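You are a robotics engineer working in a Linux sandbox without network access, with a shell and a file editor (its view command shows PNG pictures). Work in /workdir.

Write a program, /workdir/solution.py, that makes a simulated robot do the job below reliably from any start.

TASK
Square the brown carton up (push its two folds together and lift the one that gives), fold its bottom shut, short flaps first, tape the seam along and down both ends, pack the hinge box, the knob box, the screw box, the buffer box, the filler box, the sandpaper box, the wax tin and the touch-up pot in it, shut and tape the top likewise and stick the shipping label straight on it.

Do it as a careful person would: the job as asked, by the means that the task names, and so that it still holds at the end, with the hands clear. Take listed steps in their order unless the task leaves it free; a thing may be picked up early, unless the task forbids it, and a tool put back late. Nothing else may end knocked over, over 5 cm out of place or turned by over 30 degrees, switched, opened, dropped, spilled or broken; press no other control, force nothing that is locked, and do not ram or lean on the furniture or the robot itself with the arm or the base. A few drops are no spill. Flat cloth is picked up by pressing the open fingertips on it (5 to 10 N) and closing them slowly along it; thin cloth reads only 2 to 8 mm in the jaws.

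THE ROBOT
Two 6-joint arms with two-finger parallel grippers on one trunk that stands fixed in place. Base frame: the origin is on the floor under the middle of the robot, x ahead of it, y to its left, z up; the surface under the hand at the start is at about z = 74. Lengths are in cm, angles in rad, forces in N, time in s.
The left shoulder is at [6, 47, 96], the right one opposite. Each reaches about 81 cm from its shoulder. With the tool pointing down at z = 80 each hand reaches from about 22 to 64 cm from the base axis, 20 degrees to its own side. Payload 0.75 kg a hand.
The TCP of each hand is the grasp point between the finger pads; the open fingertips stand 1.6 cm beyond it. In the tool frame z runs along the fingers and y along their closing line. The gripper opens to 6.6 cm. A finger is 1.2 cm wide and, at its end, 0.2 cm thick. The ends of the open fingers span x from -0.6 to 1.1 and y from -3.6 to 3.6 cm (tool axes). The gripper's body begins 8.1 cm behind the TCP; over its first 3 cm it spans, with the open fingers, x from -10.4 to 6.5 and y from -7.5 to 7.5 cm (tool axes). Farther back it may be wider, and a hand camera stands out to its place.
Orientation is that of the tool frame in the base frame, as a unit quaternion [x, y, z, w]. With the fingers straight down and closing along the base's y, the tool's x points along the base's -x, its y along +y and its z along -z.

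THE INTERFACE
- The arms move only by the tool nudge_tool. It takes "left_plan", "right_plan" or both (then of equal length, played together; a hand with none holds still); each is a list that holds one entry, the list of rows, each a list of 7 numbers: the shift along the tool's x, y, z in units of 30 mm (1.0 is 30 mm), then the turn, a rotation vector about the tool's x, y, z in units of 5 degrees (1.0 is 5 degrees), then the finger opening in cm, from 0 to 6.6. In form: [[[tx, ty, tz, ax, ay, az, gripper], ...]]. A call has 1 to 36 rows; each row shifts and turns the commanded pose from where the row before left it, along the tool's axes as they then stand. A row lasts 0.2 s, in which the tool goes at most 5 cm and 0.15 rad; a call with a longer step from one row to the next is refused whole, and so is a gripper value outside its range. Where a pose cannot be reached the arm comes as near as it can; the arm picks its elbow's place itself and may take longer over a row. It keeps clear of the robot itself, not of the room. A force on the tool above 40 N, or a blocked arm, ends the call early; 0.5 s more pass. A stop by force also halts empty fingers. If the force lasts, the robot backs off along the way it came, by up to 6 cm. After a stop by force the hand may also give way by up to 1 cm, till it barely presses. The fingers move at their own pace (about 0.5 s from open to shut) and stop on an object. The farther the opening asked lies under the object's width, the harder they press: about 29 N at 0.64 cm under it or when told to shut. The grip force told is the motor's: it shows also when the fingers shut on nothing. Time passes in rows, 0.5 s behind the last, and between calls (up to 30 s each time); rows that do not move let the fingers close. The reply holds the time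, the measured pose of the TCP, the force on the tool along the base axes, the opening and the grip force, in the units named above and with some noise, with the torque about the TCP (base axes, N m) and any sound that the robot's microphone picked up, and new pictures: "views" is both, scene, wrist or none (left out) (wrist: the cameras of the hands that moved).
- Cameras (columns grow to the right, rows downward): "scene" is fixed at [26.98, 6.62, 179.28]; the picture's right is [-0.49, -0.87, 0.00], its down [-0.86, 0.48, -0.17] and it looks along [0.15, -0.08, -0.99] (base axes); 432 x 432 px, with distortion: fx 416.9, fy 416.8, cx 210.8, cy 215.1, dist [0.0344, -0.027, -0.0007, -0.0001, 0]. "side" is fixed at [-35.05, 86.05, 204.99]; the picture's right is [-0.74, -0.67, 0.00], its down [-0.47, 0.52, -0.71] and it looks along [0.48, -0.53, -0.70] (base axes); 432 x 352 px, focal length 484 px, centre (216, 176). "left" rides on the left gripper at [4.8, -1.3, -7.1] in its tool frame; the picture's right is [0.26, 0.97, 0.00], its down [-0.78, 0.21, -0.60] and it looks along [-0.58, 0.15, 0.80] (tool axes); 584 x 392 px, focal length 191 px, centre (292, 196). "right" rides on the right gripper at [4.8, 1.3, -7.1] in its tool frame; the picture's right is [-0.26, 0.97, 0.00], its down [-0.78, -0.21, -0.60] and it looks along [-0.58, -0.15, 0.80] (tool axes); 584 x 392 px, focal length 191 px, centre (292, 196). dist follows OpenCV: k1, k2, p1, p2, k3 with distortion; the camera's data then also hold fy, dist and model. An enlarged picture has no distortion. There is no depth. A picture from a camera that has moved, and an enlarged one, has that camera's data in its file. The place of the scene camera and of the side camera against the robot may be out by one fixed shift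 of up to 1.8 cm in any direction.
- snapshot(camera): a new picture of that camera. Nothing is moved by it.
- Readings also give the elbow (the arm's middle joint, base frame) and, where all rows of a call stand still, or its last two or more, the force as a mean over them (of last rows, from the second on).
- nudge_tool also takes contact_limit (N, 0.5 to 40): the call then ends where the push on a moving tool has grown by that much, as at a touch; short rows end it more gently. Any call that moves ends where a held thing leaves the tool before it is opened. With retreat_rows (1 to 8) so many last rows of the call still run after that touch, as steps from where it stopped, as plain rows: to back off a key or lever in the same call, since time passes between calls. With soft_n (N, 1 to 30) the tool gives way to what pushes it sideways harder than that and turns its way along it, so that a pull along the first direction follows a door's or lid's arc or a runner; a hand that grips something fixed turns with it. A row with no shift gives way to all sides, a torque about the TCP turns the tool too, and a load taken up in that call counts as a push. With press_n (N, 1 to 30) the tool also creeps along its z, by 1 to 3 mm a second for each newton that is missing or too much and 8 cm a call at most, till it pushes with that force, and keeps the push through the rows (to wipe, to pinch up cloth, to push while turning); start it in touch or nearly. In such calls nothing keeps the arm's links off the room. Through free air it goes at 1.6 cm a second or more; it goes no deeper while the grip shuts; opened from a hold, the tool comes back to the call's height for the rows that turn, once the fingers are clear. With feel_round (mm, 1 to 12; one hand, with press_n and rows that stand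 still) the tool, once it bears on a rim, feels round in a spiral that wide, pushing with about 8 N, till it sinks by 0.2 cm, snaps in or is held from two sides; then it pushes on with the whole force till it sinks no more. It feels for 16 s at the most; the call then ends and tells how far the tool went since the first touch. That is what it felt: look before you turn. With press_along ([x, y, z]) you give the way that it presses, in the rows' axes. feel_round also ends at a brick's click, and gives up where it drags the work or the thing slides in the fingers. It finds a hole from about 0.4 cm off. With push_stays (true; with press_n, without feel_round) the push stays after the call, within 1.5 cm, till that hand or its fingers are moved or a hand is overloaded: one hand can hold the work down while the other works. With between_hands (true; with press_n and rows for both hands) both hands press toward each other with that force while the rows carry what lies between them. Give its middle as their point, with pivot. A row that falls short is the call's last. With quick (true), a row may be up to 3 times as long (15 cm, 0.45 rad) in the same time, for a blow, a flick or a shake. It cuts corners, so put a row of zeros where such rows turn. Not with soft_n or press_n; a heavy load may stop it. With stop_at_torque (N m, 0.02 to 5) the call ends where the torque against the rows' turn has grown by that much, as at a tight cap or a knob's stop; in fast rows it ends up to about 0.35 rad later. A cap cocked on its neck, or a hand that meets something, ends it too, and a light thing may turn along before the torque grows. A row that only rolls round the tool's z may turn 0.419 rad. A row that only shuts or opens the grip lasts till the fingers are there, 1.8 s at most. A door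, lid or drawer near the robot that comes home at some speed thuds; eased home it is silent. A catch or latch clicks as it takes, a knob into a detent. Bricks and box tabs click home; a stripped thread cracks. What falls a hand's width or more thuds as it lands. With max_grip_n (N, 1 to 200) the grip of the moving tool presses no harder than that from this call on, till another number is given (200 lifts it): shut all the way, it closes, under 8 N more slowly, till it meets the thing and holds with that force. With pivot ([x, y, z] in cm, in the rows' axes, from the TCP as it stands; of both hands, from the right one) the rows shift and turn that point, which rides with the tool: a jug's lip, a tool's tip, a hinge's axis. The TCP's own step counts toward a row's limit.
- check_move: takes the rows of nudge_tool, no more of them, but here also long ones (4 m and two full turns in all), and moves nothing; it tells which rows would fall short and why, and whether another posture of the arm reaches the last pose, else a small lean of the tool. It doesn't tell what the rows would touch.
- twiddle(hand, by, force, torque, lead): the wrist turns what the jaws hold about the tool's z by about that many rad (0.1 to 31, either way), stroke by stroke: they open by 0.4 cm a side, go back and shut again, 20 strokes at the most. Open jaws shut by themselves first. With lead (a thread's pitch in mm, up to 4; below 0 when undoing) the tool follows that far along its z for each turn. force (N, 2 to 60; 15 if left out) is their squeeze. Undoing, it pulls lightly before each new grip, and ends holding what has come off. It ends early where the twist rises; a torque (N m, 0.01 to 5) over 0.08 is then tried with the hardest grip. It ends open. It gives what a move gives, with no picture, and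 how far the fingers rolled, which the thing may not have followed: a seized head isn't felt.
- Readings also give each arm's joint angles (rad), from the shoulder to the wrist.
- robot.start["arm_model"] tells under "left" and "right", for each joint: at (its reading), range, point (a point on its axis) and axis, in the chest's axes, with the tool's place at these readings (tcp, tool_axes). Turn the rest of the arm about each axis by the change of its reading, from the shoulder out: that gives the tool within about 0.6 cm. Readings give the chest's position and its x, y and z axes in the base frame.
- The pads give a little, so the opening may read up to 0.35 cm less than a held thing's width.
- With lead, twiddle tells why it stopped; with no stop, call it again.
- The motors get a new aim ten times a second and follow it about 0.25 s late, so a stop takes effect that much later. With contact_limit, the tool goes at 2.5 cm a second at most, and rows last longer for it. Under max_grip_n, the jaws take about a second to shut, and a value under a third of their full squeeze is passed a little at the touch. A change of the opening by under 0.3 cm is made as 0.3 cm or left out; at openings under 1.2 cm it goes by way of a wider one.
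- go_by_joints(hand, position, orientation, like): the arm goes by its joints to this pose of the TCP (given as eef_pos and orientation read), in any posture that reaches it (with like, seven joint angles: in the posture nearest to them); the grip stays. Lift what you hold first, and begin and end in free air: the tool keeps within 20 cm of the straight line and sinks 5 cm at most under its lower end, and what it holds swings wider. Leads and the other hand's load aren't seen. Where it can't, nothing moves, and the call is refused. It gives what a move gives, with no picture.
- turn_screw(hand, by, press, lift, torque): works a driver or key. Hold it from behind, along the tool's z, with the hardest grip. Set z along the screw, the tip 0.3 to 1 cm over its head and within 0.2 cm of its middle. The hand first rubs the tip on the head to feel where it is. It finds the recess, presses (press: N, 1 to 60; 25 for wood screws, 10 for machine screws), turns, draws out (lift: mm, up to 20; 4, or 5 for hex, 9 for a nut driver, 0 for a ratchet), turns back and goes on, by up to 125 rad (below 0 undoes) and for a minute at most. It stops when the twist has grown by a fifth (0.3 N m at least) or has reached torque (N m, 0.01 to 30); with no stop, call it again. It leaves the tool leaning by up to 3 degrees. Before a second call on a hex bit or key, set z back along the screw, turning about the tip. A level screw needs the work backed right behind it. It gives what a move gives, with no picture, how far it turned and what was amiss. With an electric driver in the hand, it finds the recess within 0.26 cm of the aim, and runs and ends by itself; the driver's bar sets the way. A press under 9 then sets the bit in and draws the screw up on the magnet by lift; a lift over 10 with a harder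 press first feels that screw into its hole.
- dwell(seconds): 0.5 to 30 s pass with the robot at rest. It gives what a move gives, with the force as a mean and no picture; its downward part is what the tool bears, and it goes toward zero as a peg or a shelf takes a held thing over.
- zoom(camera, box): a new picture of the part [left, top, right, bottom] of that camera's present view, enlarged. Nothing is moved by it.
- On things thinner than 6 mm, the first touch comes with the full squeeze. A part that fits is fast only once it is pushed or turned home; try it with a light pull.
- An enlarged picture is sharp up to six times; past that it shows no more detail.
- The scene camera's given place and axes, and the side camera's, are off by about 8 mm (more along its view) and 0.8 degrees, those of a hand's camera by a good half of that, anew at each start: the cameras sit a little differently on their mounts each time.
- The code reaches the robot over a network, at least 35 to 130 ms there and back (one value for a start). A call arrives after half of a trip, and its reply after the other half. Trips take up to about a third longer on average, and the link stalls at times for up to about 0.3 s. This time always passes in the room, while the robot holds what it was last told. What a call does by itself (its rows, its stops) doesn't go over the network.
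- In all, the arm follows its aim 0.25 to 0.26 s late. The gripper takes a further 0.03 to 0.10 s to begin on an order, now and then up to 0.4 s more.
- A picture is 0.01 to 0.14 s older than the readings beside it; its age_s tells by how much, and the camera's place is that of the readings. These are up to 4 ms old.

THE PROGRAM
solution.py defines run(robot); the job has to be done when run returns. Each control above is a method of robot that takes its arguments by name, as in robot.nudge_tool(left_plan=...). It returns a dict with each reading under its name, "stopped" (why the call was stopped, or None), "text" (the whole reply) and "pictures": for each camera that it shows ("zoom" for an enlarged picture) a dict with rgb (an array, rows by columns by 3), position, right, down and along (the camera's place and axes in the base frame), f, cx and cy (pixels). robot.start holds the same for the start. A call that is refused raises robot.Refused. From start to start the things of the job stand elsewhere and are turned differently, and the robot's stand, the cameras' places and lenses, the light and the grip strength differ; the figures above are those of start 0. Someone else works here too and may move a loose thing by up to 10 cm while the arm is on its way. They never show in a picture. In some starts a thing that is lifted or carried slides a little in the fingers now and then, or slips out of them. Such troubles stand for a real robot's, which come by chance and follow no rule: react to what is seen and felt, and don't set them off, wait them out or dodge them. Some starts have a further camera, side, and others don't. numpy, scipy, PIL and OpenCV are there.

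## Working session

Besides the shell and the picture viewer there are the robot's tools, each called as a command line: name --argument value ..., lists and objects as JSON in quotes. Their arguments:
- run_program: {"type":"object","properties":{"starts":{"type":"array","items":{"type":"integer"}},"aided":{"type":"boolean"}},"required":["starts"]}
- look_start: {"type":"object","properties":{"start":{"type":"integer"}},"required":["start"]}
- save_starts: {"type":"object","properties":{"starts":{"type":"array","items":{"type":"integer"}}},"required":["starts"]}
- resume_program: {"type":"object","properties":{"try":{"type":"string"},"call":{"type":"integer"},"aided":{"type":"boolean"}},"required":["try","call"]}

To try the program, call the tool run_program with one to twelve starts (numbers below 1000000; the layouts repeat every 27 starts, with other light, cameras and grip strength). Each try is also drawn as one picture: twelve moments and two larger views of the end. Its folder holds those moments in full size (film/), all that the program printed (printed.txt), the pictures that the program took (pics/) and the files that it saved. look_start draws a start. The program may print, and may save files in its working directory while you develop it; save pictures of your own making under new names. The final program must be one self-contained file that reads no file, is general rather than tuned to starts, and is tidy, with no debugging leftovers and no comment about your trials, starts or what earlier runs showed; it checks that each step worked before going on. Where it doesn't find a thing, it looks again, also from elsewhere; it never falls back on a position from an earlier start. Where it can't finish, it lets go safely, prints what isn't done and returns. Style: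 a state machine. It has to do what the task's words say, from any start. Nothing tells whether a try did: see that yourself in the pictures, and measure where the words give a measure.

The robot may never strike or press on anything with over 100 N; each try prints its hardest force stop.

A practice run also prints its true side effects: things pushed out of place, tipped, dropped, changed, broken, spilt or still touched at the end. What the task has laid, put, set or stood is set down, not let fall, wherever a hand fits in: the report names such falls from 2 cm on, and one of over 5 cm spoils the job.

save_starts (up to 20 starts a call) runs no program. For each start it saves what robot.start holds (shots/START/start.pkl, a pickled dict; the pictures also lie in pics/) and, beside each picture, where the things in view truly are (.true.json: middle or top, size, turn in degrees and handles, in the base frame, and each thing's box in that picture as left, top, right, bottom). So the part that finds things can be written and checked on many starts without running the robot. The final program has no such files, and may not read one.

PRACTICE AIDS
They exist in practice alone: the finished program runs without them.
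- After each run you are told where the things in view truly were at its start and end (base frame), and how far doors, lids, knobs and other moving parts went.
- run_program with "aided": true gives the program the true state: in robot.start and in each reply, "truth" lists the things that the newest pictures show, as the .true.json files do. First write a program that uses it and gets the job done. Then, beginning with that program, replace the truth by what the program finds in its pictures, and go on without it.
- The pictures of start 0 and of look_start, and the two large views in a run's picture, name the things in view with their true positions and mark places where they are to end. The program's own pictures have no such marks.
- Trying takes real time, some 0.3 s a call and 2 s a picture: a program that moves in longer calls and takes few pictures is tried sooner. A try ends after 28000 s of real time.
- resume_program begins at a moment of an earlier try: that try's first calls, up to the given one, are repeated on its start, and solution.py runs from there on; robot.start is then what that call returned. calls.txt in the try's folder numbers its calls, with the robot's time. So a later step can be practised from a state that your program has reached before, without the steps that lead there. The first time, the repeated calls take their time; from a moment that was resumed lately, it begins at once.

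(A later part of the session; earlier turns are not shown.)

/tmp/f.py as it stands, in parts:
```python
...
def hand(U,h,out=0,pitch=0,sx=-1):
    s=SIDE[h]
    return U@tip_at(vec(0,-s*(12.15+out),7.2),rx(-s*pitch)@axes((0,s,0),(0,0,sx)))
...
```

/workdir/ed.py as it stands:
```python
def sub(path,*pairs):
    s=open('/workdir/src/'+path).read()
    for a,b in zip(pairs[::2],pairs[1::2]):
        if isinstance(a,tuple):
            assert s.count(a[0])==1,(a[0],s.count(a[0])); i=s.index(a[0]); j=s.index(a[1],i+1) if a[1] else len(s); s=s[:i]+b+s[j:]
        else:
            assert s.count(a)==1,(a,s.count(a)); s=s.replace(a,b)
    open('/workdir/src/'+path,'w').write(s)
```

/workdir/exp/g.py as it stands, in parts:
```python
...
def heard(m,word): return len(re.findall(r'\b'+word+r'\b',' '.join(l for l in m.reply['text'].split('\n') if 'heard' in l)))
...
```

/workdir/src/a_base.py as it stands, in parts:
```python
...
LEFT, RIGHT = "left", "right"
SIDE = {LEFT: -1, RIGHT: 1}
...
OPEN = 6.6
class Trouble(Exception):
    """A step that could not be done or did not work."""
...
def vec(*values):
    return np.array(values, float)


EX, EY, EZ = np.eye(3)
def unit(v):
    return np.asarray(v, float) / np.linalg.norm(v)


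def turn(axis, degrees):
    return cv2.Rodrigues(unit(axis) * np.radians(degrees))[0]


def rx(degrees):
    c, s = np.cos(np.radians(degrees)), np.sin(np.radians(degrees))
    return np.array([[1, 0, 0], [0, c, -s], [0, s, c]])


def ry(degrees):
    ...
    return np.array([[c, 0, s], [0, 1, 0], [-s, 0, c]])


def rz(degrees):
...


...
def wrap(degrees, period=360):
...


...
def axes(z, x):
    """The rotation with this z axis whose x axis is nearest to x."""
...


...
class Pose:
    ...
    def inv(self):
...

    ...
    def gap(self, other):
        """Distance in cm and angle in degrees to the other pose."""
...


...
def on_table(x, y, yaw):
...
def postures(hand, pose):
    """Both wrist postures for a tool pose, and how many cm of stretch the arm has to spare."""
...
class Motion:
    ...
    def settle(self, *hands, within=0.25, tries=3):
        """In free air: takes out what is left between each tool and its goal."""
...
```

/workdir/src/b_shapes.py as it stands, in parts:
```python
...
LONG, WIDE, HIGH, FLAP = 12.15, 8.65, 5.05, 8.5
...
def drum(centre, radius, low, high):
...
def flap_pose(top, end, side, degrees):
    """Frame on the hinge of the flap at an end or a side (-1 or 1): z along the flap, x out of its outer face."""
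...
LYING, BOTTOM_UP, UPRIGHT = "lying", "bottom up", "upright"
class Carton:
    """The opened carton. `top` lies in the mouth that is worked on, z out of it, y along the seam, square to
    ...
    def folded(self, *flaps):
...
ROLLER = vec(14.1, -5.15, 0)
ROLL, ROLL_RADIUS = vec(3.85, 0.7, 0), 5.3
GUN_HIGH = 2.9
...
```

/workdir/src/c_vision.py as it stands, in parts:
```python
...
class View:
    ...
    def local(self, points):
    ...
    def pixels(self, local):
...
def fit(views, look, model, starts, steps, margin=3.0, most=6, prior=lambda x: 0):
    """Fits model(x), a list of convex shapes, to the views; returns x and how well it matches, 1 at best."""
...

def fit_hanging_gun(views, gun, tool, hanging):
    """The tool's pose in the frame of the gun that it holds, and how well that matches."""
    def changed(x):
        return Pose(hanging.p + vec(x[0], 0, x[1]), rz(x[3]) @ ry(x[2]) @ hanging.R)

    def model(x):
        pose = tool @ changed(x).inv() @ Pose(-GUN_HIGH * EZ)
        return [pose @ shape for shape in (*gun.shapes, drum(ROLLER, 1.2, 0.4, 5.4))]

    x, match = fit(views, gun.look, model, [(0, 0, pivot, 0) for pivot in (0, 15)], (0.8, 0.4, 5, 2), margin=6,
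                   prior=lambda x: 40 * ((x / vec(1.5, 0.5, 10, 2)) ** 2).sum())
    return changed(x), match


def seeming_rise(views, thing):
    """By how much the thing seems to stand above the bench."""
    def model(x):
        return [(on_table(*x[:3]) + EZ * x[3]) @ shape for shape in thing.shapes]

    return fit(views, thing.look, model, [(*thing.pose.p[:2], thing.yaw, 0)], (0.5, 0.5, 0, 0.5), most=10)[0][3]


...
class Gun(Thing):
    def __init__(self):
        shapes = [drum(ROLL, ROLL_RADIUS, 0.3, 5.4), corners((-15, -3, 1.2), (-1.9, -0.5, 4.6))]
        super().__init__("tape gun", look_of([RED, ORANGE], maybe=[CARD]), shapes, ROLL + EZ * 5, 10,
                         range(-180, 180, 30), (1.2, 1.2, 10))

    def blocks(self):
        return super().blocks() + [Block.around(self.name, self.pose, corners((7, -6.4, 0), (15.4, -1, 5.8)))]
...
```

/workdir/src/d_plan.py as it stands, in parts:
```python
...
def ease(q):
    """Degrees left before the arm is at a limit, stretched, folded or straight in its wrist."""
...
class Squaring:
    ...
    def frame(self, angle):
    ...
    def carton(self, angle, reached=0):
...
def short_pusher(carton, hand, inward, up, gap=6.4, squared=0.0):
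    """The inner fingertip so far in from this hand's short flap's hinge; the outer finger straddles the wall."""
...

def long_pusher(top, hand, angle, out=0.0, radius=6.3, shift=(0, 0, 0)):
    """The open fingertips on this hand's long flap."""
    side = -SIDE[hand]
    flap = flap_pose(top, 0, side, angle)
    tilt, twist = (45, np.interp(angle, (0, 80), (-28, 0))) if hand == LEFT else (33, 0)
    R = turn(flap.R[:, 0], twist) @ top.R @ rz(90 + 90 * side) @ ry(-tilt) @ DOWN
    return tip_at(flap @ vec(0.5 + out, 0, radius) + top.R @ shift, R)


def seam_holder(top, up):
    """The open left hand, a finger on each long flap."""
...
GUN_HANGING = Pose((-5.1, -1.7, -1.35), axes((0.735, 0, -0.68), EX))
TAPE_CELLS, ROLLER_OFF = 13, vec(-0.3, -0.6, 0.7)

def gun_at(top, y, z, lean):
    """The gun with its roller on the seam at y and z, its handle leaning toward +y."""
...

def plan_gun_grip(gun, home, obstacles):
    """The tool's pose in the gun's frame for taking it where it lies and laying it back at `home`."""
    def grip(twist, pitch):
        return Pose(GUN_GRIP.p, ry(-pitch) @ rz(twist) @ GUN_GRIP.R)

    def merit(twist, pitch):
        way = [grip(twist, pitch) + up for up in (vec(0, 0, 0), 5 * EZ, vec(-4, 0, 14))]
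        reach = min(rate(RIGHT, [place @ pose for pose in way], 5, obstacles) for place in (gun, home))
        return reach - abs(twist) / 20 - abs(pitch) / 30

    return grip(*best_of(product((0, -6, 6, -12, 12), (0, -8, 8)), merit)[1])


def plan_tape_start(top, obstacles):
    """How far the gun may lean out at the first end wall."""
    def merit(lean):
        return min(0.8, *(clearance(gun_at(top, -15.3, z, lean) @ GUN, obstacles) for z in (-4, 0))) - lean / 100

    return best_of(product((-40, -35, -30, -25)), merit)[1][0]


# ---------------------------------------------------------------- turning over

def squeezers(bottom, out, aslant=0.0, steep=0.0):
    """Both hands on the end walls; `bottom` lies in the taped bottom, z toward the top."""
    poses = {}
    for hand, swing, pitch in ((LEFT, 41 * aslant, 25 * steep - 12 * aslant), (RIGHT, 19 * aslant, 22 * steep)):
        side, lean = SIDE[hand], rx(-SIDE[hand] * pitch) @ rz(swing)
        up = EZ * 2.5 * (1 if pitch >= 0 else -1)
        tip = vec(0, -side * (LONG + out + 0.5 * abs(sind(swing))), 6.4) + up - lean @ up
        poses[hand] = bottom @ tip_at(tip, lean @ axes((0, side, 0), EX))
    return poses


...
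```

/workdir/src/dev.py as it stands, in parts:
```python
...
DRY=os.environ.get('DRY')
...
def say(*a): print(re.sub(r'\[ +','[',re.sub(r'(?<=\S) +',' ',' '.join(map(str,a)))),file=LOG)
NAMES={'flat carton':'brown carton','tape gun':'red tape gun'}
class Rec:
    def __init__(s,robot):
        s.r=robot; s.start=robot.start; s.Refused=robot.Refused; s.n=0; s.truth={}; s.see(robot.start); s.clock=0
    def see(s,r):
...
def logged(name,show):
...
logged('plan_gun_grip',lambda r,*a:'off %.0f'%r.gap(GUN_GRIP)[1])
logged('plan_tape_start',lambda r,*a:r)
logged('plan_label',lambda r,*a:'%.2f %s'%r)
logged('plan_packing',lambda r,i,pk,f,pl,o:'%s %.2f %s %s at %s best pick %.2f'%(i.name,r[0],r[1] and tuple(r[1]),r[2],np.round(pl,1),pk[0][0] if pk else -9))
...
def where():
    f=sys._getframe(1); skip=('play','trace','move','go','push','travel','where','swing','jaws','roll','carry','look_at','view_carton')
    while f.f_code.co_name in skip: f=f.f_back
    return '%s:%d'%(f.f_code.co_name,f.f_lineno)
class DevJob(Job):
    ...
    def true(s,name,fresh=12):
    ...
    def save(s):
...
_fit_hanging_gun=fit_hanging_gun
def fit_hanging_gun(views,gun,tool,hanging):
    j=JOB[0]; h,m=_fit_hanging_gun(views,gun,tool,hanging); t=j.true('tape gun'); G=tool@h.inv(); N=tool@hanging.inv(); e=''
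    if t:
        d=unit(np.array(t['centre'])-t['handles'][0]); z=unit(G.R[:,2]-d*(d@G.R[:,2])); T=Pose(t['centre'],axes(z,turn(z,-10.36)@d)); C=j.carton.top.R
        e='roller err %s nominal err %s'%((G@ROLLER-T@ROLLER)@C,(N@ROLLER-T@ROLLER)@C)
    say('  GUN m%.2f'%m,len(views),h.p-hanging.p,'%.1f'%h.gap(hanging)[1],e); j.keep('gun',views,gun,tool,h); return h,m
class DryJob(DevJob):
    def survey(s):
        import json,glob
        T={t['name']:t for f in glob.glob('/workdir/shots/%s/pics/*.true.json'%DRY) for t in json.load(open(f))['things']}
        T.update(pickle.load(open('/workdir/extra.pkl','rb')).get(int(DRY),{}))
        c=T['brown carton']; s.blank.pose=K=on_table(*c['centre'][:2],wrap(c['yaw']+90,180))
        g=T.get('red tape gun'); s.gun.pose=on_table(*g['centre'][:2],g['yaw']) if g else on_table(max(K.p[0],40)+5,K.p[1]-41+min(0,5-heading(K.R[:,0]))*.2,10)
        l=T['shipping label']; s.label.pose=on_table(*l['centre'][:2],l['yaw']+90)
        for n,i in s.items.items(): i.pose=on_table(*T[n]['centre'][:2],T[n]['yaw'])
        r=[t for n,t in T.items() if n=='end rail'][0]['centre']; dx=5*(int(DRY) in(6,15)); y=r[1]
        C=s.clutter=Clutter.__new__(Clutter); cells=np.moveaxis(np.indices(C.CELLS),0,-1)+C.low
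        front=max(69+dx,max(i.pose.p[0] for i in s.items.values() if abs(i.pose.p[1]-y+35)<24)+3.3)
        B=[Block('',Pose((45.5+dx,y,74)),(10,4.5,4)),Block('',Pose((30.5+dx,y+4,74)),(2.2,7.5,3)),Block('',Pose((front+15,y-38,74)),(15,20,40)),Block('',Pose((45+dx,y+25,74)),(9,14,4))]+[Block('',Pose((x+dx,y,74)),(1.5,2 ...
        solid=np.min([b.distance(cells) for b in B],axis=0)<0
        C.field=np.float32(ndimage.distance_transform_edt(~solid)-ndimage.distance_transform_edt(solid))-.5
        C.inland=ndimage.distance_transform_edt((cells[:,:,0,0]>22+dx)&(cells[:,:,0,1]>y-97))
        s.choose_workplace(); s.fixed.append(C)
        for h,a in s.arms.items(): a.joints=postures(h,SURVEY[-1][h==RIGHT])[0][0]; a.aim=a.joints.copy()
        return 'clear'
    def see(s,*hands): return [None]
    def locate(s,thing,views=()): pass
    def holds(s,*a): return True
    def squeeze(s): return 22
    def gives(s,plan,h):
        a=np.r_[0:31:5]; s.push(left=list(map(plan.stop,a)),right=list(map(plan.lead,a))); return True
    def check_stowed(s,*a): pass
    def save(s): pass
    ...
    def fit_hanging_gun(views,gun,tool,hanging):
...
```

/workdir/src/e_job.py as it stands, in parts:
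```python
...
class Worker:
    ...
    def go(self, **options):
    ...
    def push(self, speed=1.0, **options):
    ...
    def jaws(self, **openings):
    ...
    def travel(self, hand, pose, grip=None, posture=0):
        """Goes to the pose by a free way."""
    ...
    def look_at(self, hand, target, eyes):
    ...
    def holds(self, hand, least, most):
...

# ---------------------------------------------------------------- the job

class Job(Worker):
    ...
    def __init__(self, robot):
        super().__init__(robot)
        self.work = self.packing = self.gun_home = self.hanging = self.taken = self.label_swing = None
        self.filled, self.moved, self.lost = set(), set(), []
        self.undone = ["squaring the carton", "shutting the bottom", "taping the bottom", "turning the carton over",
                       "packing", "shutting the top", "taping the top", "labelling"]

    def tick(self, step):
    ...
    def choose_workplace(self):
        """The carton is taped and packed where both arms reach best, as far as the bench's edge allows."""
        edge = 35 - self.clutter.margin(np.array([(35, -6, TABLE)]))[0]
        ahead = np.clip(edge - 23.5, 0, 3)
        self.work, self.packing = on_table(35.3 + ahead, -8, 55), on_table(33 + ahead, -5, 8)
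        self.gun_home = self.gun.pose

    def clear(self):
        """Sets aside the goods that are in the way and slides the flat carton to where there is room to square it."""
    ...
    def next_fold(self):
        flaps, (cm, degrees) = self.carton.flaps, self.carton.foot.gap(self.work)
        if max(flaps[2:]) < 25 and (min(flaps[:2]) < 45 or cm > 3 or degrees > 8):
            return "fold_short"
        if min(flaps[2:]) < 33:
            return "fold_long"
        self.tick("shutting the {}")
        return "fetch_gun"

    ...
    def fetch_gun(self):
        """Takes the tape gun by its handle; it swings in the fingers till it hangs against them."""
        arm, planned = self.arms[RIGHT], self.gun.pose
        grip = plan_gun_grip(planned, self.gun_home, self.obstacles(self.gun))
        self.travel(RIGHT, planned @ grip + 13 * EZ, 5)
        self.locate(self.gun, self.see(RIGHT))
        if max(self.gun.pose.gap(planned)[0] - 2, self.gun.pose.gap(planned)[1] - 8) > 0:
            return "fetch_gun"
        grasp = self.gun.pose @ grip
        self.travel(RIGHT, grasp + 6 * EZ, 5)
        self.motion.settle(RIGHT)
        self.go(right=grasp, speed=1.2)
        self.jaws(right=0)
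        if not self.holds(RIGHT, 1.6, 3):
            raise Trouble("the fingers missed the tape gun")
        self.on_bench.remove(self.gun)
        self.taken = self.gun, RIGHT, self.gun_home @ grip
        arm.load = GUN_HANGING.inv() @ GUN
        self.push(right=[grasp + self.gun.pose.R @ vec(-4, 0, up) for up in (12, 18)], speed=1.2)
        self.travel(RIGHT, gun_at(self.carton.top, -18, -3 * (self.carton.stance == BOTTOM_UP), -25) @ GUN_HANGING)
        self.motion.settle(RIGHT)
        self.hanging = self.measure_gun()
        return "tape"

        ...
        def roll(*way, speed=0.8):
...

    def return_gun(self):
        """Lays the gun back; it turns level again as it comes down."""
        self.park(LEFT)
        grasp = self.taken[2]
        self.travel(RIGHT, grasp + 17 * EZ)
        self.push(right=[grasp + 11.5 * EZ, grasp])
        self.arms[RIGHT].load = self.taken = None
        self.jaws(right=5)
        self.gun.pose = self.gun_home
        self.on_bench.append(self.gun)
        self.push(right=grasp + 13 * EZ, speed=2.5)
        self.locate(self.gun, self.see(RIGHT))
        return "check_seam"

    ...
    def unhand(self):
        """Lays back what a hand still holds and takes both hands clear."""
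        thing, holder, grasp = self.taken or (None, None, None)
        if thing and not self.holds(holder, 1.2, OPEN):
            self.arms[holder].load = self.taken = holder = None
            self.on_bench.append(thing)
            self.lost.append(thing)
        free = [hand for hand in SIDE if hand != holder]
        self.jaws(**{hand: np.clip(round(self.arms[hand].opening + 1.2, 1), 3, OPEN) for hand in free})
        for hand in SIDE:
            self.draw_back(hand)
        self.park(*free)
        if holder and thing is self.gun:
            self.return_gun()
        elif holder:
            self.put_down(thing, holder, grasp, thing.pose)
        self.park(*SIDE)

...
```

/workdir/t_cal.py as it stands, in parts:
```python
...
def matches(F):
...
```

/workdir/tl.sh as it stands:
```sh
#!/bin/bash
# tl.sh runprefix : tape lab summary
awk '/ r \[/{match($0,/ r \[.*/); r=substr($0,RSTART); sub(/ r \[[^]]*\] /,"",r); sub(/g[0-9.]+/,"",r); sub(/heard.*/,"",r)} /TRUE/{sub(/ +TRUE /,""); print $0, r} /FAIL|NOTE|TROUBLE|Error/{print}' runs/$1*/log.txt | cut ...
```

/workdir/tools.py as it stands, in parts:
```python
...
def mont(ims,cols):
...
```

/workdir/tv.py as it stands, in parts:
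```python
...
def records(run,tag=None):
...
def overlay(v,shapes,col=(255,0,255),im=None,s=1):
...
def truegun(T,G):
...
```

View /workdir/v/a.png

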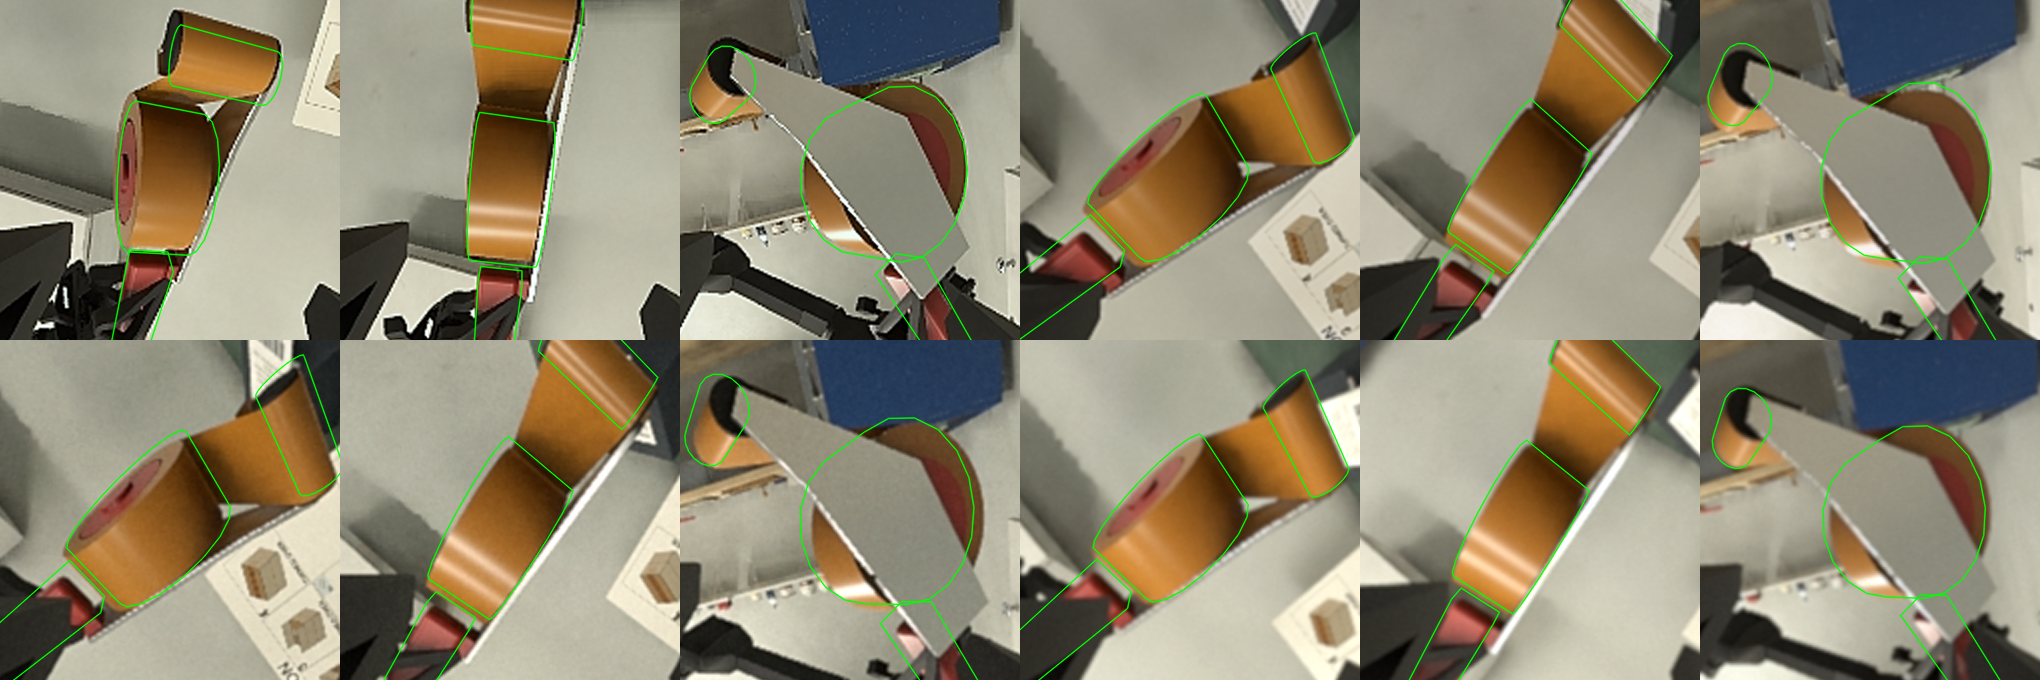

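```bash
cd /workdir; cat > t_reach.py <<'E'
from tv import *
def E(h,P,k=0): return min(ease(postures(h,p)[0][k]) for p in P)
def marks(x,y,yaw):
    o={}
    for st in (BOTTOM_UP,UPRIGHT):
        c=Carton(st,x,y,yaw); top=c.top; n=st[0]
        o[n+'near']=E(RIGHT,[gun_at(top,*s)@GUN_HANGING for s in ((-15,-4.2,-22),(-14.3,0,-18),(-14,3.3,-8))])
        o[n+'far']=E(RIGHT,[gun_at(top,*s)@GUN_HANGING for s in ((11.5,2.5,25),(14.3,2,45),(14.3,-.7,58),(13,-4.2,58))])
        o[n+'long']=max(min(E(h,[long_pusher(top@Pose((0,al,0)),h,a,out) for a,out in ((0,1.5),(30,0),(60,0),(95,0))]) for h in SIDE) for al in (0,2,4,6))
        o[n+'short']=min(E(h,[short_pusher(c,h,2.6,-4.3,4.5),short_pusher(c,h,2.6,3,4.5),short_pusher(c,h,0,10,4.5)]) for h in SIDE)
        o[n+'hold']=E(LEFT,[seam_holder(top,-1.8),long_pusher(top,LEFT,90,-2.8,3),long_pusher(top,LEFT,90,3,3)])
    b=Carton(BOTTOM_UP,x,y,yaw).top@Pose(R=ry(180))
    o['turn']=min(E(h,[p]) for out in (-.9,2) for h,p in squeezers(b,out,1).items())
    return o
if __name__=='__main__':
  for x in (35.3,38.3):
    for y in (-8,-10,-12):
      for yaw in (48,52,56,60,64):
        o=marks(x,y,yaw); print(x,y,yaw,' '.join('%s%3.0f'%kv for kv in o.items()))
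E
python3 t_reach.py
```

```text
35.3 -8 48 bnear 35 bfar-12 blong 19 bshort 24 bhold-25 unear 38 ufar  7 ulong  5 ushort 29 uhold  1 turn 10
35.3 -8 52 bnear 29 bfar  8 blong 18 bshort 24 bhold -0 unear 42 ufar  8 ulong  3 ushort 30 uhold 12 turn  6
35.3 -8 56 bnear 22 bfar  7 blong 17 bshort 21 bhold 10 unear 38 ufar  7 ulong  1 ushort 29 uhold 16 turn  2
35.3 -8 60 bnear 13 bfar  5 blong 16 bshort 16 bhold 18 unear 30 ufar  5 ulong  2 ushort 29 uhold 19 turn -4
35.3 -8 64 bnear  1 bfar  3 blong 18 bshort 11 bhold 24 unear 21 ufar  3 ulong  4 ushort 28 uhold 22 turn-25
35.3 -10 48 bnear 37 bfar  7 blong 15 bshort 17 bhold-25 unear 39 ufar  9 ulong  3 ushort 27 uhold-15 turn 11
35.3 -10 52 bnear 31 bfar  8 blong 16 bshort 16 bhold-20 unear 43 ufar  8 ulong  1 ushort 26 uhold  2 turn  7
35.3 -10 56 bnear 24 bfar  6 blong 16 bshort 14 bhold  0 unear 39 ufar  6 ulong -0 ushort 26 uhold 12 turn  3
35.3 -10 60 bnear 15 bfar  4 blong 15 bshort 12 bhold 10 unear 31 ufar  4 ulong  2 ushort 25 uhold 16 turn -5
35.3 -10 64 bnear  4 bfar  3 blong 17 bshort  9 bhold 18 unear 23 ufar  3 ulong  4 ushort 25 uhold 19 turn-13
35.3 -12 48 bnear 38 bfar  9 blong  6 bshort  7 bhold-25 unear 41 ufar  9 ulong  2 ushort 23 uhold-25 turn 11
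35.3 -12 52 bnear 33 bfar  7 blong 14 bshort  5 bhold-25 unear 44 ufar  7 ulong -1 ushort 23 uhold-14 turn  8
35.3 -12 56 bnear 26 bfar  5 blong 15 bshort  3 bhold-19 unear 40 ufar  5 ulong -2 ushort 22 uhold  2 turn  3
35.3 -12 60 bnear 18 bfar  4 blong 15 bshort -0 bhold  0 unear 33 ufar  4 ulong  1 ushort 21 uhold 12 turn -3
35.3 -12 64 bnear  7 bfar  2 blong 16 bshort -5 bhold 10 unear 25 ufar  2 ulong  4 ushort 19 uhold 16 turn -9
38.3 -8 48 bnear 26 bfar -6 blong 11 bshort 19 bhold-25 unear 41 ufar 10 ulong  5 ushort 27 uhold-25 turn  5
38.3 -8 52 bnear 19 bfar 11 blong 18 bshort 14 bhold-25 unear 35 ufar 11 ulong  3 ushort 27 uhold -6 turn -0
38.3 -8 56 bnear  8 bfar 10 blong 17 bshort  9 bhold -9 unear 27 ufar 10 ulong  2 ushort 27 uhold  6 turn -8
38.3 -8 60 bnear -7 bfar  8 blong 17 bshort  2 bhold  5 unear 17 ufar  8 ulong  5 ushort 23 uhold 14 turn-25
38.3 -8 64 bnear-25 bfar  7 blong 18 bshort -6 bhold 14 unear  4 ufar  7 ulong  7 ushort 18 uhold 17 turn-25
38.3 -10 48 bnear 28 bfar 10 blong  2 bshort 10 bhold-25 unear 42 ufar 12 ulong  3 ushort 24 uhold-25 turn  6
38.3 -10 52 bnear 21 bfar 11 blong 10 bshort  9 bhold-25 unear 37 ufar 11 ulong  1 ushort 24 uhold-25 turn  1
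38.3 -10 56 bnear 11 bfar  9 blong 16 bshort  7 bhold-25 unear 28 ufar  9 ulong  1 ushort 23 uhold -5 turn -6
38.3 -10 60 bnear -2 bfar  8 blong 16 bshort  5 bhold -7 unear 19 ufar  8 ulong  3 ushort 23 uhold  7 turn-25
38.3 -10 64 bnear-25 bfar  6 blong 18 bshort  2 bhold  5 unear  7 ufar  6 ulong  7 ushort 22 uhold 14 turn-25
38.3 -12 48 bnear 30 bfar 12 blong-15 bshort -2 bhold-25 unear 43 ufar 12 ulong  1 ushort 18 uhold-25 turn  6
38.3 -12 52 bnear 22 bfar 11 blong  0 bshort -4 bhold-25 unear 37 ufar 11 ulong -0 ushort 17 uhold-25 turn  2
38.3 -12 56 bnear 13 bfar  9 blong  9 bshort -7 bhold-25 unear 29 ufar  9 ulong -0 ushort 17 uhold-25 turn -4
38.3 -12 60 bnear  1 bfar  7 blong 16 bshort-12 bhold-25 unear 20 ufar  7 ulong  2 ushort 15 uhold -4 turn-25
38.3 -12 64 bnear-25 bfar  6 blong 17 bshort-25 bhold -7 unear  9 ufar  6 ulong  5 ushort 13 uhold  8 turn-25
```

```bash
cd /workdir; cat > t2.py <<'E'
from t_reach import *
np.set_printoptions(precision=0,suppress=True,linewidth=200)
for x in (35.3,38.3):
  for yaw in (49,53,58):
    b=Carton(BOTTOM_UP,x,-9,yaw).top@Pose(R=ry(180))
    print(x,yaw,[(h,[postures(h,squeezers(b,out,a)[h])[0][0][[0,2,4]] for out,a in ((2,1),(-.9,1),(2,1.3))]) for h in SIDE])
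    top=Carton(BOTTOM_UP,x,-9,yaw).top
    print('   hold',[round(E(LEFT,[long_pusher(top@Pose((0,al,0)),LEFT,90,o,3) for o in (-2.8,2)])) for al in (0,3,5,7)],
      'long',[[round(E(h,[long_pusher(t@Pose((0,al,0)),h,a,out) for a,out in ((0,1.5),(30,0),(60,0),(95,0))])) for h in SIDE] for t in (top,Carton(UPRIGHT,x,-9,yaw).top) for al in (0,2.5,5)])
E
python3 t2.py | sed 's/array//g'
```

```text
35.3 49 [('left', [([ 59., 132.,  66.]), ([ 57., 126.,  63.]), ([ 51., 127.,  67.])]), ('right', [([ 11.,  70., 104.]), ([ 14.,  76., 102.]), ([ 10.,  77., 100.])])]
   hold [-25, 10, 21, 30] long [[-25, 16], [-1, 17], [15, 18], [-11, 0], [11, 1], [21, 3]]
35.3 53 [('left', [([ 63., 132.,  65.]), ([ 61., 127.,  62.]), ([ 55., 128.,  66.])]), ('right', [([ 12.,  61., 108.]), ([ 15.,  69., 105.]), ([ 11.,  69., 103.])])]
   hold [-1, 18, 27, 34] long [[-18, 16], [8, 16], [22, 16], [3, 0], [18, 0], [24, 1]]
35.3 58 [('left', [([ 69., 131.,  64.]), ([ 66., 126.,  61.]), ([ 61., 129.,  64.])]), ('right', [([ 14.,  48., 112.]), ([ 16.,  58., 109.]), ([ 13.,  58., 107.])])]
   hold [12, 26, 33, 37] long [[2, 16], [17, 16], [28, 16], [14, 1], [22, 0], [27, 0]]
38.3 49 [('left', [([ 54., 128.,  65.]), ([ 53., 122.,  61.]), ([ 47., 122.,  66.])]), ('right', [([ 10.,  58., 106.]), ([ 13.,  66., 103.]), ([ 10.,  67., 101.])])]
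   hold [-25, -8, 9, 20] long [[-25, 17], [-25, 17], [2, 18], [-25, 2], [-6, 2], [13, 3]]
38.3 53 [('left', [([ 58., 129.,  64.]), ([ 56., 123.,  60.]), ([ 51., 124.,  65.])]), ('right', [([ 12.,  46., 110.]), ([ 14.,  56., 107.]), ([ 11.,  57., 105.])])]
   hold [-25, 5, 17, 26] long [[-25, 17], [-11, 17], [10, 17], [-25, 2], [5, 1], [19, 2]]
38.3 58 [('left', [([ 64., 129.,  63.]), ([ 61., 123.,  59.]), ([ 56., 126.,  63.])]), ('right', [([ 13.,  20., 115.]), ([ 15.,  42., 111.]), ([ 12.,  42., 109.])])]
   hold [-5, 16, 25, 33] long [[-25, 18], [5, 17], [19, 17], [-2, 4], [15, 2], [23, 1]]
```

```bash
cd /workdir; cat > t_gun.py <<'E'
from tv import *
import glob
def band(a): return np.vstack([drum(ROLLER,1.2,.5,5.3),[ROLL+5.3*rz(a)[:,0]+z*EZ for z in (.5,5.3)]])
def fit2(views,gun,tool,hanging,a):
    def changed(x): return (Pose(x[:3])@Pose(ROLL,ry(x[3]))@Pose(-ROLL)).inv()@hanging
    sh=(*gun.shapes,band(a))
    def model(x):
        pose=tool@changed(x).inv()@Pose(-GUN_HIGH*EZ); return [pose@s for s in sh]
    x,m=fit(views,gun.look,model,[(0,0,0,0),(0,0,-4,15)],(.8,.6,.8,3),margin=6,prior=lambda x:15*((x/vec(1.5,.7,3,6))**2).sum())
    return changed(x),m,x,model(x)
ims=[]
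for d in sorted(glob.glob('runs/086*')):
    for n,V,(gun,tool,top,tag),T in records(d[5:],'gun'):
        if tag!='high': continue
        TG=truegun(T,tool@GUN_HANGING.inv()); print(d,'nominal',((tool@GUN_HANGING.inv())@ROLLER-TG@ROLLER)@top.R)
        for a in (0,25,50):
          o=[]
          for vs in ([V[1]],[V[2]],V[1:3]):
            h,m,x,S=fit2(vs,gun,tool,GUN_HANGING,a); o.append('%s m%.2f p%.0f'%(((tool@h.inv())@ROLLER-TG@ROLLER)@top.R,m,x[3]))
            if a==25 and len(vs)==1:
                v=vs[0]; im=overlay(v,S,s=2); u,w=(v.pixels(v.local(TG@vec(7,-1,0)))*2).astype(int); ims.append(im[max(w-190,0):w+190,max(u-190,0):u+190])
          print(a,*o)
save('a',mont(ims,4))
E
python3 t_gun.py
```

```text
runs/086_start29 nominal [-0.78 -0.6  -0.03]
0 [ 0.31 -1.08 -0.68] m0.85 p2 [-0.29 -0.41 -0.64] m0.90 p1 [-0.12 -0.25 -0.54] m0.86 p1
25 [ 0.42 -1.11 -0.7 ] m0.84 p2 [-0.29 -0.41 -0.64] m0.91 p1 [-0.12 -0.11 -0.49] m0.85 p1
50 [ 0.29 -0.92 -0.67] m0.83 p2 [-0.29 -0.41 -0.64] m0.90 p1 [-0.12 -0.18 -0.51] m0.85 p1
runs/086_start31 nominal [ 0.43  0.11 -0.07]
0 [ 0.2  -0.18  0.28] m0.87 p-2 [0.13 0.07 0.37] m0.89 p-1 [0.13 0.1  0.38] m0.87 p-1
25 [ 0.13 -0.21  0.27] m0.87 p-2 [0.13 0.07 0.37] m0.89 p-1 [0.13 0.14 0.4 ] m0.87 p-1
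50 [ 0.21 -0.25  0.25] m0.87 p-2 [0.13 0.07 0.37] m0.89 p-1 [0.13 0.14 0.4 ] m0.87 p-1
runs/086_start44 nominal [ 0.12 -0.52  0.19]
0 [ 0.57 -0.93 -0.02] m0.86 p-1 [ 0.29 -0.38  0.23] m0.88 p0 [ 0.46 -0.13  0.31] m0.87 p1
25 [ 0.5  -0.24  0.37] m0.88 p-0 [ 0.41 -0.14  0.32] m0.88 p1 [ 0.46 -0.13  0.31] m0.87 p1
50 [ 0.53 -0.41  0.3 ] m0.87 p0 [ 0.46 -0.13  0.31] m0.88 p1 [ 0.46 -0.13  0.31] m0.86 p1
runs/086_start47 nominal [ 0.37 -0.13  0.2 ]
0 [ 0.37 -0.48  0.06] m0.87 p0 [ 0.05 -0.36 -0.02] m0.90 p0 [ 0.16 -0.15  0.06] m0.87 p0
25 [ 0.42 -0.51  0.04] m0.88 p0 [ 0.05 -0.36 -0.02] m0.91 p0 [0.17 0.18 0.24] m0.87 p0
50 [ 0.46 -0.53 -0.02] m0.87 p1 [ 0.05 -0.36 -0.02] m0.91 p0 [ 0.13 -0.06  0.15] m0.86 p-0
```

View /workdir/v/a.png

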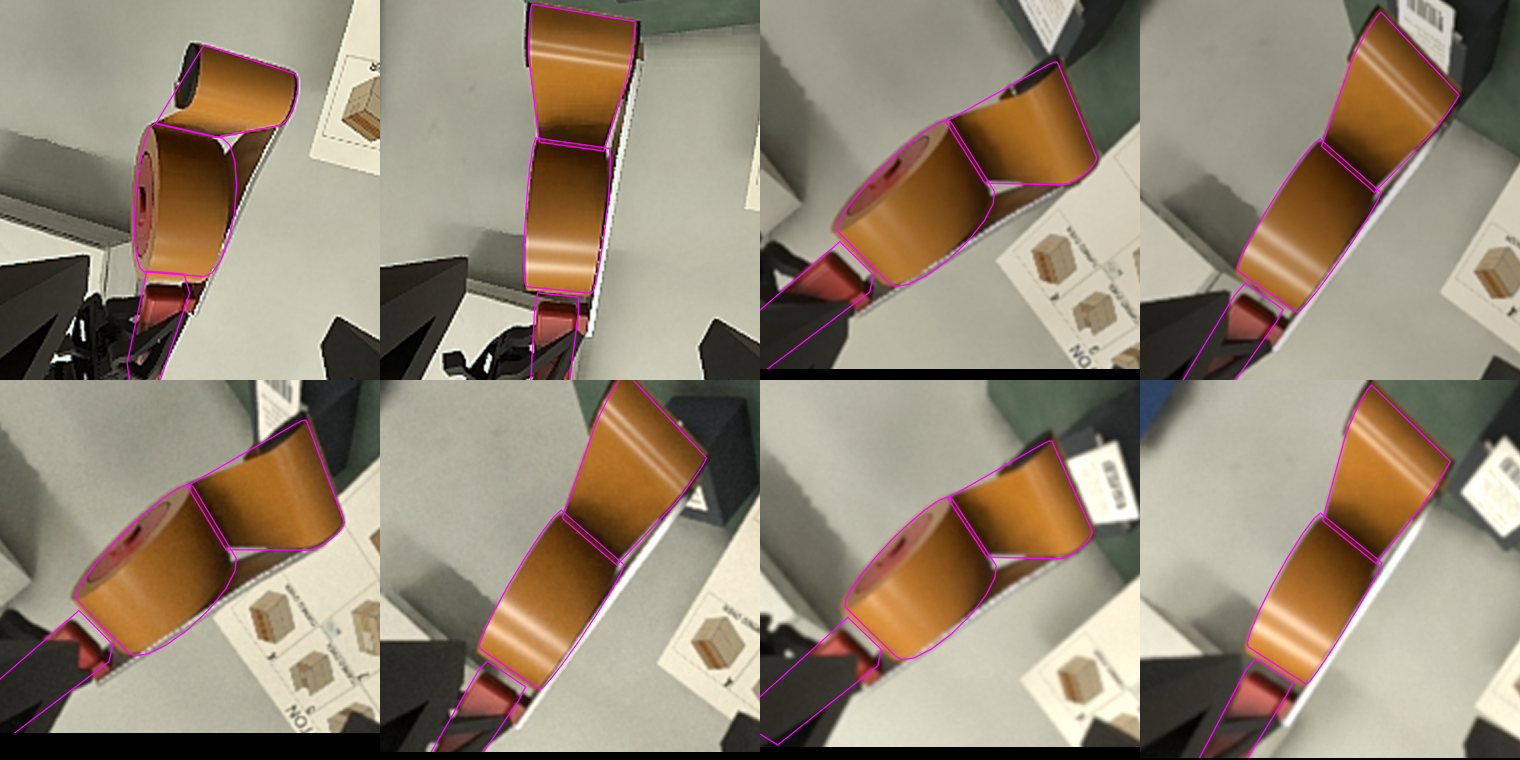

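```bash
cd /workdir; ./tl.sh 083 120 | awk 'NR<14 || NR%3==0 || NR>48'
```

```text
-12.0 -4.4 [0.23 -13.89 -4.88] tilt -0 rips 1 snap 0 e[0.7 -1.1 -0.5] F[15 -2 -4]  
-12.0 -3.7 [0.01 -13.91 -4.41] tilt -1 rips 1 snap 0 e[0.6 -0.9 -0.5] F[4 -3 -9] 
-12.0 -3.0 [-0.2 -13.78 -3.72] tilt -1 rips 1 snap 0 e[0.6 -0.9 -0.5] F[4 -3 -8] 
-12.0 -2.3 [-0.01 -13.87 -3.05] tilt -1 rips 2 snap 0 e[0.6 -1. -0.6] F[5 -3 -8]  
-12.0 -1.6 [-0.18 -13.78 -2.42] tilt -1 rips 2 snap 0 e[0.5 -1. -0.6] F[6 -3 -8] 
-12.0 -0.9 [0.19 -13.79 -1.64] tilt -0 rips 2 snap 0 e[0.5 -1.1 -0.6] F[3 -2 -8] 
-12.0 -0.2 [0.17 -13.79 -0.94] tilt -0 rips 3 snap 0 e[0.6 -0.9 -0.4] F[4 -2 -8]  
-12.0 0.5 [0.17 -13.79 -0.24] tilt -0 rips 3 snap 0 e[0.6 -0.8 -0.5] F[4 -2 -7] 
-12.0 1.2 [-0.12 -13.27 0.81] tilt -1 rips 4 snap 0 e[0.4 -0.7 -0.5] F[3 -2 -6]  
[0.05 -12.65 3.57] tilt -1 rips 4 snap 0 e[0.4 -0.3 -0.6] F[11 3 0] 
-11.8 0.3 [0.4 -12.44 1.4 ] tilt 0 rips 4 snap 0 e[0.2 -0.3 0.7] F[10 1 5] 
-11.2 0.3 [0.17 -12.14 1.4 ] tilt 0 rips 4 snap 0 e[0.4 -0.5 0.7] F[9 1 5] 
-10.6 0.3 [0.1 -10.98 1.37] tilt -0 rips 4 snap 0 e[0.1 -0.2 0.7] F[8 3 2] 
-9.4 0.3 [-0.12 -9.67 1.34] tilt -0 rips 5 snap 0 e[0.1 -0.2 0.5] F[9 1 4]  
-7.6 0.3 [0.1 -7.75 1.4 ] tilt -0 rips 6 snap 0 e[0.1 -0.2 0.5] F[9 2 4]  
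-5.8 0.3 [0.03 -5.97 1.4 ] tilt -0 rips 6 snap 0 e[0.2 -0.3 0.5] F[8 2 4] 
-4.0 0.3 [-0.05 -4.05 1.4 ] tilt -0 rips 7 snap 0 e[0.1 -0.2 0.5] F[9 3 5] 
2.0 0.3 [-0.67 1.71 1.45] tilt -1 rips 9 snap 0 e[-0.1 0. 0.5] F[5 4 4]  
3.8 0.3 [-0.15 3.48 1.38] tilt -0 rips 10 snap 0 e[0.1 0. 0.4] F[-3 -6 0] 
5.6 0.3 [0.02 5.02 1.3 ] tilt -0 rips 11 snap 0 e[0. 0. 0.4] F[-2 -6 -1] 
7.4 0.3 [-0.05 6.9 1.4 ] tilt -0 rips 12 snap 0 e[0.2 -0. 0.5] F[-1 -5 -1]  
9.2 0.3 [-0.06 8.43 1.38] tilt -0 rips 13 snap 0 e[0.2 0. 0.5] F[-2 -6 -1]  
11.0 0.3 [-0.05 10.26 1.38] tilt -1 rips 14 snap 0 e[0.1 0.1 0.4] F[-1 -8 -1]  
```

```bash
cd /workdir; cat > p1.py <<'E'
from ed import sub
sub('c_vision.py',('def fit_hanging_gun(','def seeming_rise('),'''def fit_hanging_gun(views, gun, tool, hanging):
    """The tool's pose in the frame of the gun that it holds, and how well that matches."""
    def changed(x):
        return (Pose(ROLL + x[:3], ry(x[3])) @ Pose(-ROLL)).inv() @ hanging

    def model(x):
        pose = tool @ changed(x).inv() @ Pose(-GUN_HIGH * EZ)
        return [pose @ shape for shape in (*gun.shapes, gun.band)]

    x, match = fit(views, gun.look, model, [(0, 0, 0, 0), (0, 0, -2.5, 15)], (0.8, 0.6, 0.8, 3), margin=6,
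                   prior=lambda x: 15 * ((x / vec(1.5, 0.7, 3, 6)) ** 2).sum())
    return changed(x), match


''','''                         range(-180, 180, 30), (1.2, 1.2, 10))
''','''                         range(-180, 180, 30), (1.2, 1.2, 10))
        self.band = np.vstack([drum(ROLLER, 1.2, 0.5, 5.3), [(8.7, 2.9, 0.5), (8.7, 2.9, 5.3)]])
''')
sub('d_plan.py',('TAPE_CELLS, ROLLER_OFF','def plan_gun_grip'),'''Stretch = namedtuple("Stretch", "first last normal lengths leans")
NEAR_END = Stretch(vec(0, -13.6, -4.2), vec(0, -13.6, -0.6), -EY, 3, (-20, -20))
SEAM = Stretch(vec(0, -11.4, 1.4), vec(0, 11.5, 1.4), EZ, 12, (-12, -12, -5, 16))
FAR_END = Stretch(vec(0, 13.6, -0.7), vec(0, 13.6, -4.5), EY, 3, (58, 58))


def gun_at(top, point, lean):
    """The gun with its roller at this point of the carton's top frame, its handle leaning toward +y."""
    R = rx(-lean) @ np.c_[-EZ, -EY, -EX]
    return top @ Pose(point - R @ ROLLER, R)


''',('def plan_tape_start','# ---------------------------------------------------------------- turning over'),'',
'''def long_pusher(top, hand, angle, out=0.0, radius=6.3, shift=(0, 0, 0)):''','''def long_pusher(top, hand, angle, out=0.0, radius=6.3, shift=(0, 0, 0), along=4.0):''',
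'''    flap = flap_pose(top, 0, side, angle)
''','''    flap = flap_pose(top @ Pose(along * EY), 0, side, angle)
''','(RIGHT, 19 * aslant','(RIGHT, 24 * aslant')
sub('e_job.py','on_table(35.3 + ahead, -8, 55)','on_table(35.3 + ahead, -9, 55)',
'''        flaps, (cm, degrees) = self.carton.flaps, self.carton.foot.gap(self.work)
        if max(flaps[2:]) < 25 and (min(flaps[:2]) < 45 or cm > 3 or degrees > 8):''',
'''        flaps, (cm, degrees) = self.carton.flaps, self.carton.foot.gap(self.work @ Pose(R=rz(-1.5)))
        if max(flaps[2:]) < 25 and (min(flaps[:2]) < 45 or cm > 2.5 or degrees > 6):''',
'''        """Takes the tape gun by its handle; it swings in the fingers till it hangs against them."""''',
'''        """Takes the tape gun by its handle, lightly at first, so that it swings till it hangs against the hand."""''',
'''        self.jaws(right=0)
        if not self.holds(RIGHT, 1.6, 3):''','''        self.motion.jaws(rows=7, right=0, max_grip_n=14)
        if not self.holds(RIGHT, 1.6, 3):''',
('''        self.travel(RIGHT, gun_at(self.carton.top, -18''','''    def return_gun'''),'''        self.motion.jaws(rows=4, right=0, max_grip_n=200)
        return "tape"

    def measure_gun(self):
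        """Shows the gun to the left camera; returns the tool's pose in the gun's frame."""
        top, arm = self.carton.top, self.arms[RIGHT]
        self.travel(RIGHT, gun_at(top, vec(0, -9, 9), 5) @ GUN_HANGING)
        self.motion.settle(RIGHT)
        target = arm.pose @ GUN_HANGING.inv() @ ((ROLL + ROLLER) / 2)
        views = []
        for x in (-8, 1):
            views += self.look_at(LEFT, target, [target + top.R @ vec(x, y, z) for y in (25, 28) for z in (2, 8)])
        hanging, match = fit_hanging_gun(views, self.gun, arm.pose, GUN_HANGING)
        if match < 0.55 or hanging.gap(GUN_HANGING)[1] > 15:
            raise Trouble("the tape gun does not hang right")
        return hanging

    def tape(self):
        """Rolls the tape up one end wall, along the seam and down the other, and tears it off on the blade."""
        top, left = self.carton.top, self.arms[LEFT]
        gun = Taping(self, self.measure_gun())
        self.travel(LEFT, seam_holder(top, 10), OPEN)
        self.push(left=seam_holder(top, -1.8))
        self.travel(RIGHT, gun.tool(vec(0, -16.5, 0), -20))
        gun.lead((-15.3, -4.2, -20), speed=1.5)
        gun.lay(NEAR_END)
        gun.lead((-14.8, -0.5, -18), (-14.5, 3.3, -10), (-11.4, 3.3, -10), speed=1.4)

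        def make_way():
            self.go(left=[left.goal + 5 * EZ, left.goal + top.R @ vec(4, 3, 7), long_pusher(top, LEFT, 90, 3, 3, along=6)])
            self.push(left=long_pusher(top, LEFT, 90, -2.8, 3, along=6))

        gun.lay(SEAM, make_way)
        gun.lead((11.5, 2.8, 22), (14.8, 2.5, 45), (15, -0.7, 58), speed=1.4)
        gun.lay(FAR_END)
        gun.tear_off()
        self.carton = self.carton.folded(90, 90, 90, 90)
        self.tick("taping the {}")
        gun.lead((16, -4, 25), (16, 4, 20), speed=1.5)
        self.push(left=[left.goal + 5 * EZ, left.goal + vec(-3, 16, 14)], right=[gun.tool(vec(0, 8, 6), 10)], speed=3)
        return "return_gun"

''','''# ---------------------------------------------------------------- the job
''','''class Taping:
    """Leads the gun's roller over the carton. Tape leaves the roll audibly, a length of 2 cm at a time,
    and only where the roller presses on the seam."""

    def __init__(self, worker, hanging):
        self.worker, self.top, self.hanging, self.heard = worker, worker.carton.top, hanging, worker.motion.heard
        self.heard.clear()
        self.aside, self.depth, self.trim, self.point = 0.0, 0.0, 0.4 * EZ, None

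    def tool(self, point, lean):
        return gun_at(self.top, point + self.aside * EX + self.trim, lean) @ self.hanging

    def lead(self, *way, speed=0.8):
        """Moves the roller through steps of y, z and lean."""
        self.worker.push(right=[self.tool(vec(0, y, z), lean) for y, z, lean in way], speed=speed, spin=5)

    def press(self, stretch, cm, depth):
        """Presses the roller on so far along the stretch; tells whether a length came off the roll."""
        before, part = self.heard["rip"], min(1, cm / np.linalg.norm(stretch.last - stretch.first))
        self.point = stretch.first + (stretch.last - stretch.first) * part - stretch.normal * depth
        self.lead((*self.point[1:], np.interp(part, np.linspace(0, 1, len(stretch.leans)), stretch.leans)))
        miss = self.point + self.aside * EX - self.top.inv() @ self.worker.arms[RIGHT].pose @ self.hanging.inv() @ ROLLER
        self.trim = np.clip(self.trim + 0.6 * miss * (stretch.normal == 0), -1.3, 1.3)
        return self.heard["rip"] > before

    def seek(self, stretch, cm):
        """Feels for the seam here and to both sides till the tape sticks."""
        middle = self.aside
        for aside, further in ((0, 0), (1.2, 0), (-1.2, 0), (0, 1.5), (2.2, 0.7), (-2.2, 0.7)):
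            self.aside = middle + aside
            for depth in (-0.6, 0, 0.5, 1, 1.6):
                if self.press(stretch, cm + further, depth):
                    self.depth = max(depth + 0.5, 0.7)
                    return True
            self.press(stretch, cm + further, -0.8)
        self.aside = middle
        return False

    def lay(self, stretch, halfway=None):
        """Rolls along the stretch centimetre by centimetre and goes back where a length is overdue."""
        length, wanted = np.linalg.norm(stretch.last - stretch.first), self.heard["rip"] + stretch.lengths
        cm = stuck = 0
        sticks = self.seek(stretch, 0)
        while sticks and self.heard["rip"] < wanted and stuck < length - 0.5:
            cm += 1
            if halfway and cm > length / 2:
                halfway = halfway()
            if self.press(stretch, cm, self.depth):
                stuck = cm
            elif cm - stuck > 3 or cm > length:
                self.press(stretch, cm, -0.6)
                sticks = self.seek(stretch, min(stuck + 2.5, length - 0.3))
                cm = stuck = stuck + 2
        if self.heard["rip"] < wanted - 1:
            raise Trouble("the tape does not stick")

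    def tear_off(self):
        self.press(FAR_END, 3.3, self.depth)
        for lean in (45, 38, 30, 22):
            self.lead((*self.point[1:], lean))
            if self.heard["snap"]:
                return
        raise Trouble("the tape does not tear off")


# ---------------------------------------------------------------- the job
''','self.gun_home = self.hanging = self.taken','self.gun_home = self.taken',
'''        self.jaws(**{hand: np.clip(round(self.arms[hand].opening + 1.2, 1), 3, OPEN) for hand in free})
''','''        self.jaws(**{hand: np.clip(round(self.arms[hand].opening + 1.2, 1), 3, OPEN) for hand in free}, max_grip_n=200)
''')
sub('dev.py',"logged('plan_tape_start',lambda r,*a:r)\n",'',
"class DryJob(","""_press=Taping.press
def press(s,stretch,cm,depth):
    r=_press(s,stretch,cm,depth); j=s.worker; o=''
    if DRY: return True
    if j.robot.truth and TRUE_ROLLER:
        j.robot.snapshot(camera='right'); t=j.true('tape gun',0); c=j.true('brown carton',400)
        if t and c:
            G=j.arms[RIGHT].pose@s.hanging.inv(); d=unit(np.array(t['centre'])-t['handles'][0]); z=unit(G.R[:,2]-d*(d@G.R[:,2])); T=Pose(t['centre'],axes(z,turn(z,-10.36)@d))
            yaw=j.carton.values[2]; yaw+=wrap(c['yaw']+90-yaw,180); C=Pose(c['centre'],rz(yaw))@Pose((-WIDE if j.carton.stance==UPRIGHT else WIDE,0,HIGH)); o=C.inv()@(T@ROLLER)
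    say('  TAPE',s.point[1:],'aside %.1f d%.1f'%(s.aside,depth),'trim',s.trim,'RIP %d'%s.heard['rip'] if r else '-','true',o); return r
Taping.press=press
TRUE_ROLLER=False
class DryJob(""","'roll','carry'","'roll','lead','press','_press','carry'")
E
python3 p1.py; ./mk.sh; python3 dry.py all 2>&1 | cut -c1-200 | tail -70
```

```text
(no output)
```

```bash
cd /workdir; cat dry.py; ls /tmp/dry* 2>/dev/null | head -3
```

```text
import os,sys,runpy,pickle,subprocess
if sys.argv[1]=='one':
    k=sys.argv[2]; os.environ['DRY']=k
    class R:
        start=pickle.load(open('/workdir/shots/%s/start.pkl'%k,'rb'))
        class Refused(Exception): pass
        def __getattr__(s,n): return lambda **k: {}
    os.makedirs('/tmp/dry/'+k,exist_ok=True); os.chdir('/tmp/dry/'+k)
    runpy.run_path('/workdir/solution.py')['run'](R())
else:
    from concurrent.futures import ThreadPoolExecutor
    ks=range(27) if sys.argv[1]=='all' else sys.argv[1].split(',')
    list(ThreadPoolExecutor(2).map(lambda k:subprocess.run([sys.executable,'/workdir/dry.py','one',str(k)],env=dict(os.environ,OMP_NUM_THREADS='1',OPENBLAS_NUM_THREADS='1')),ks))
0
1
10
```

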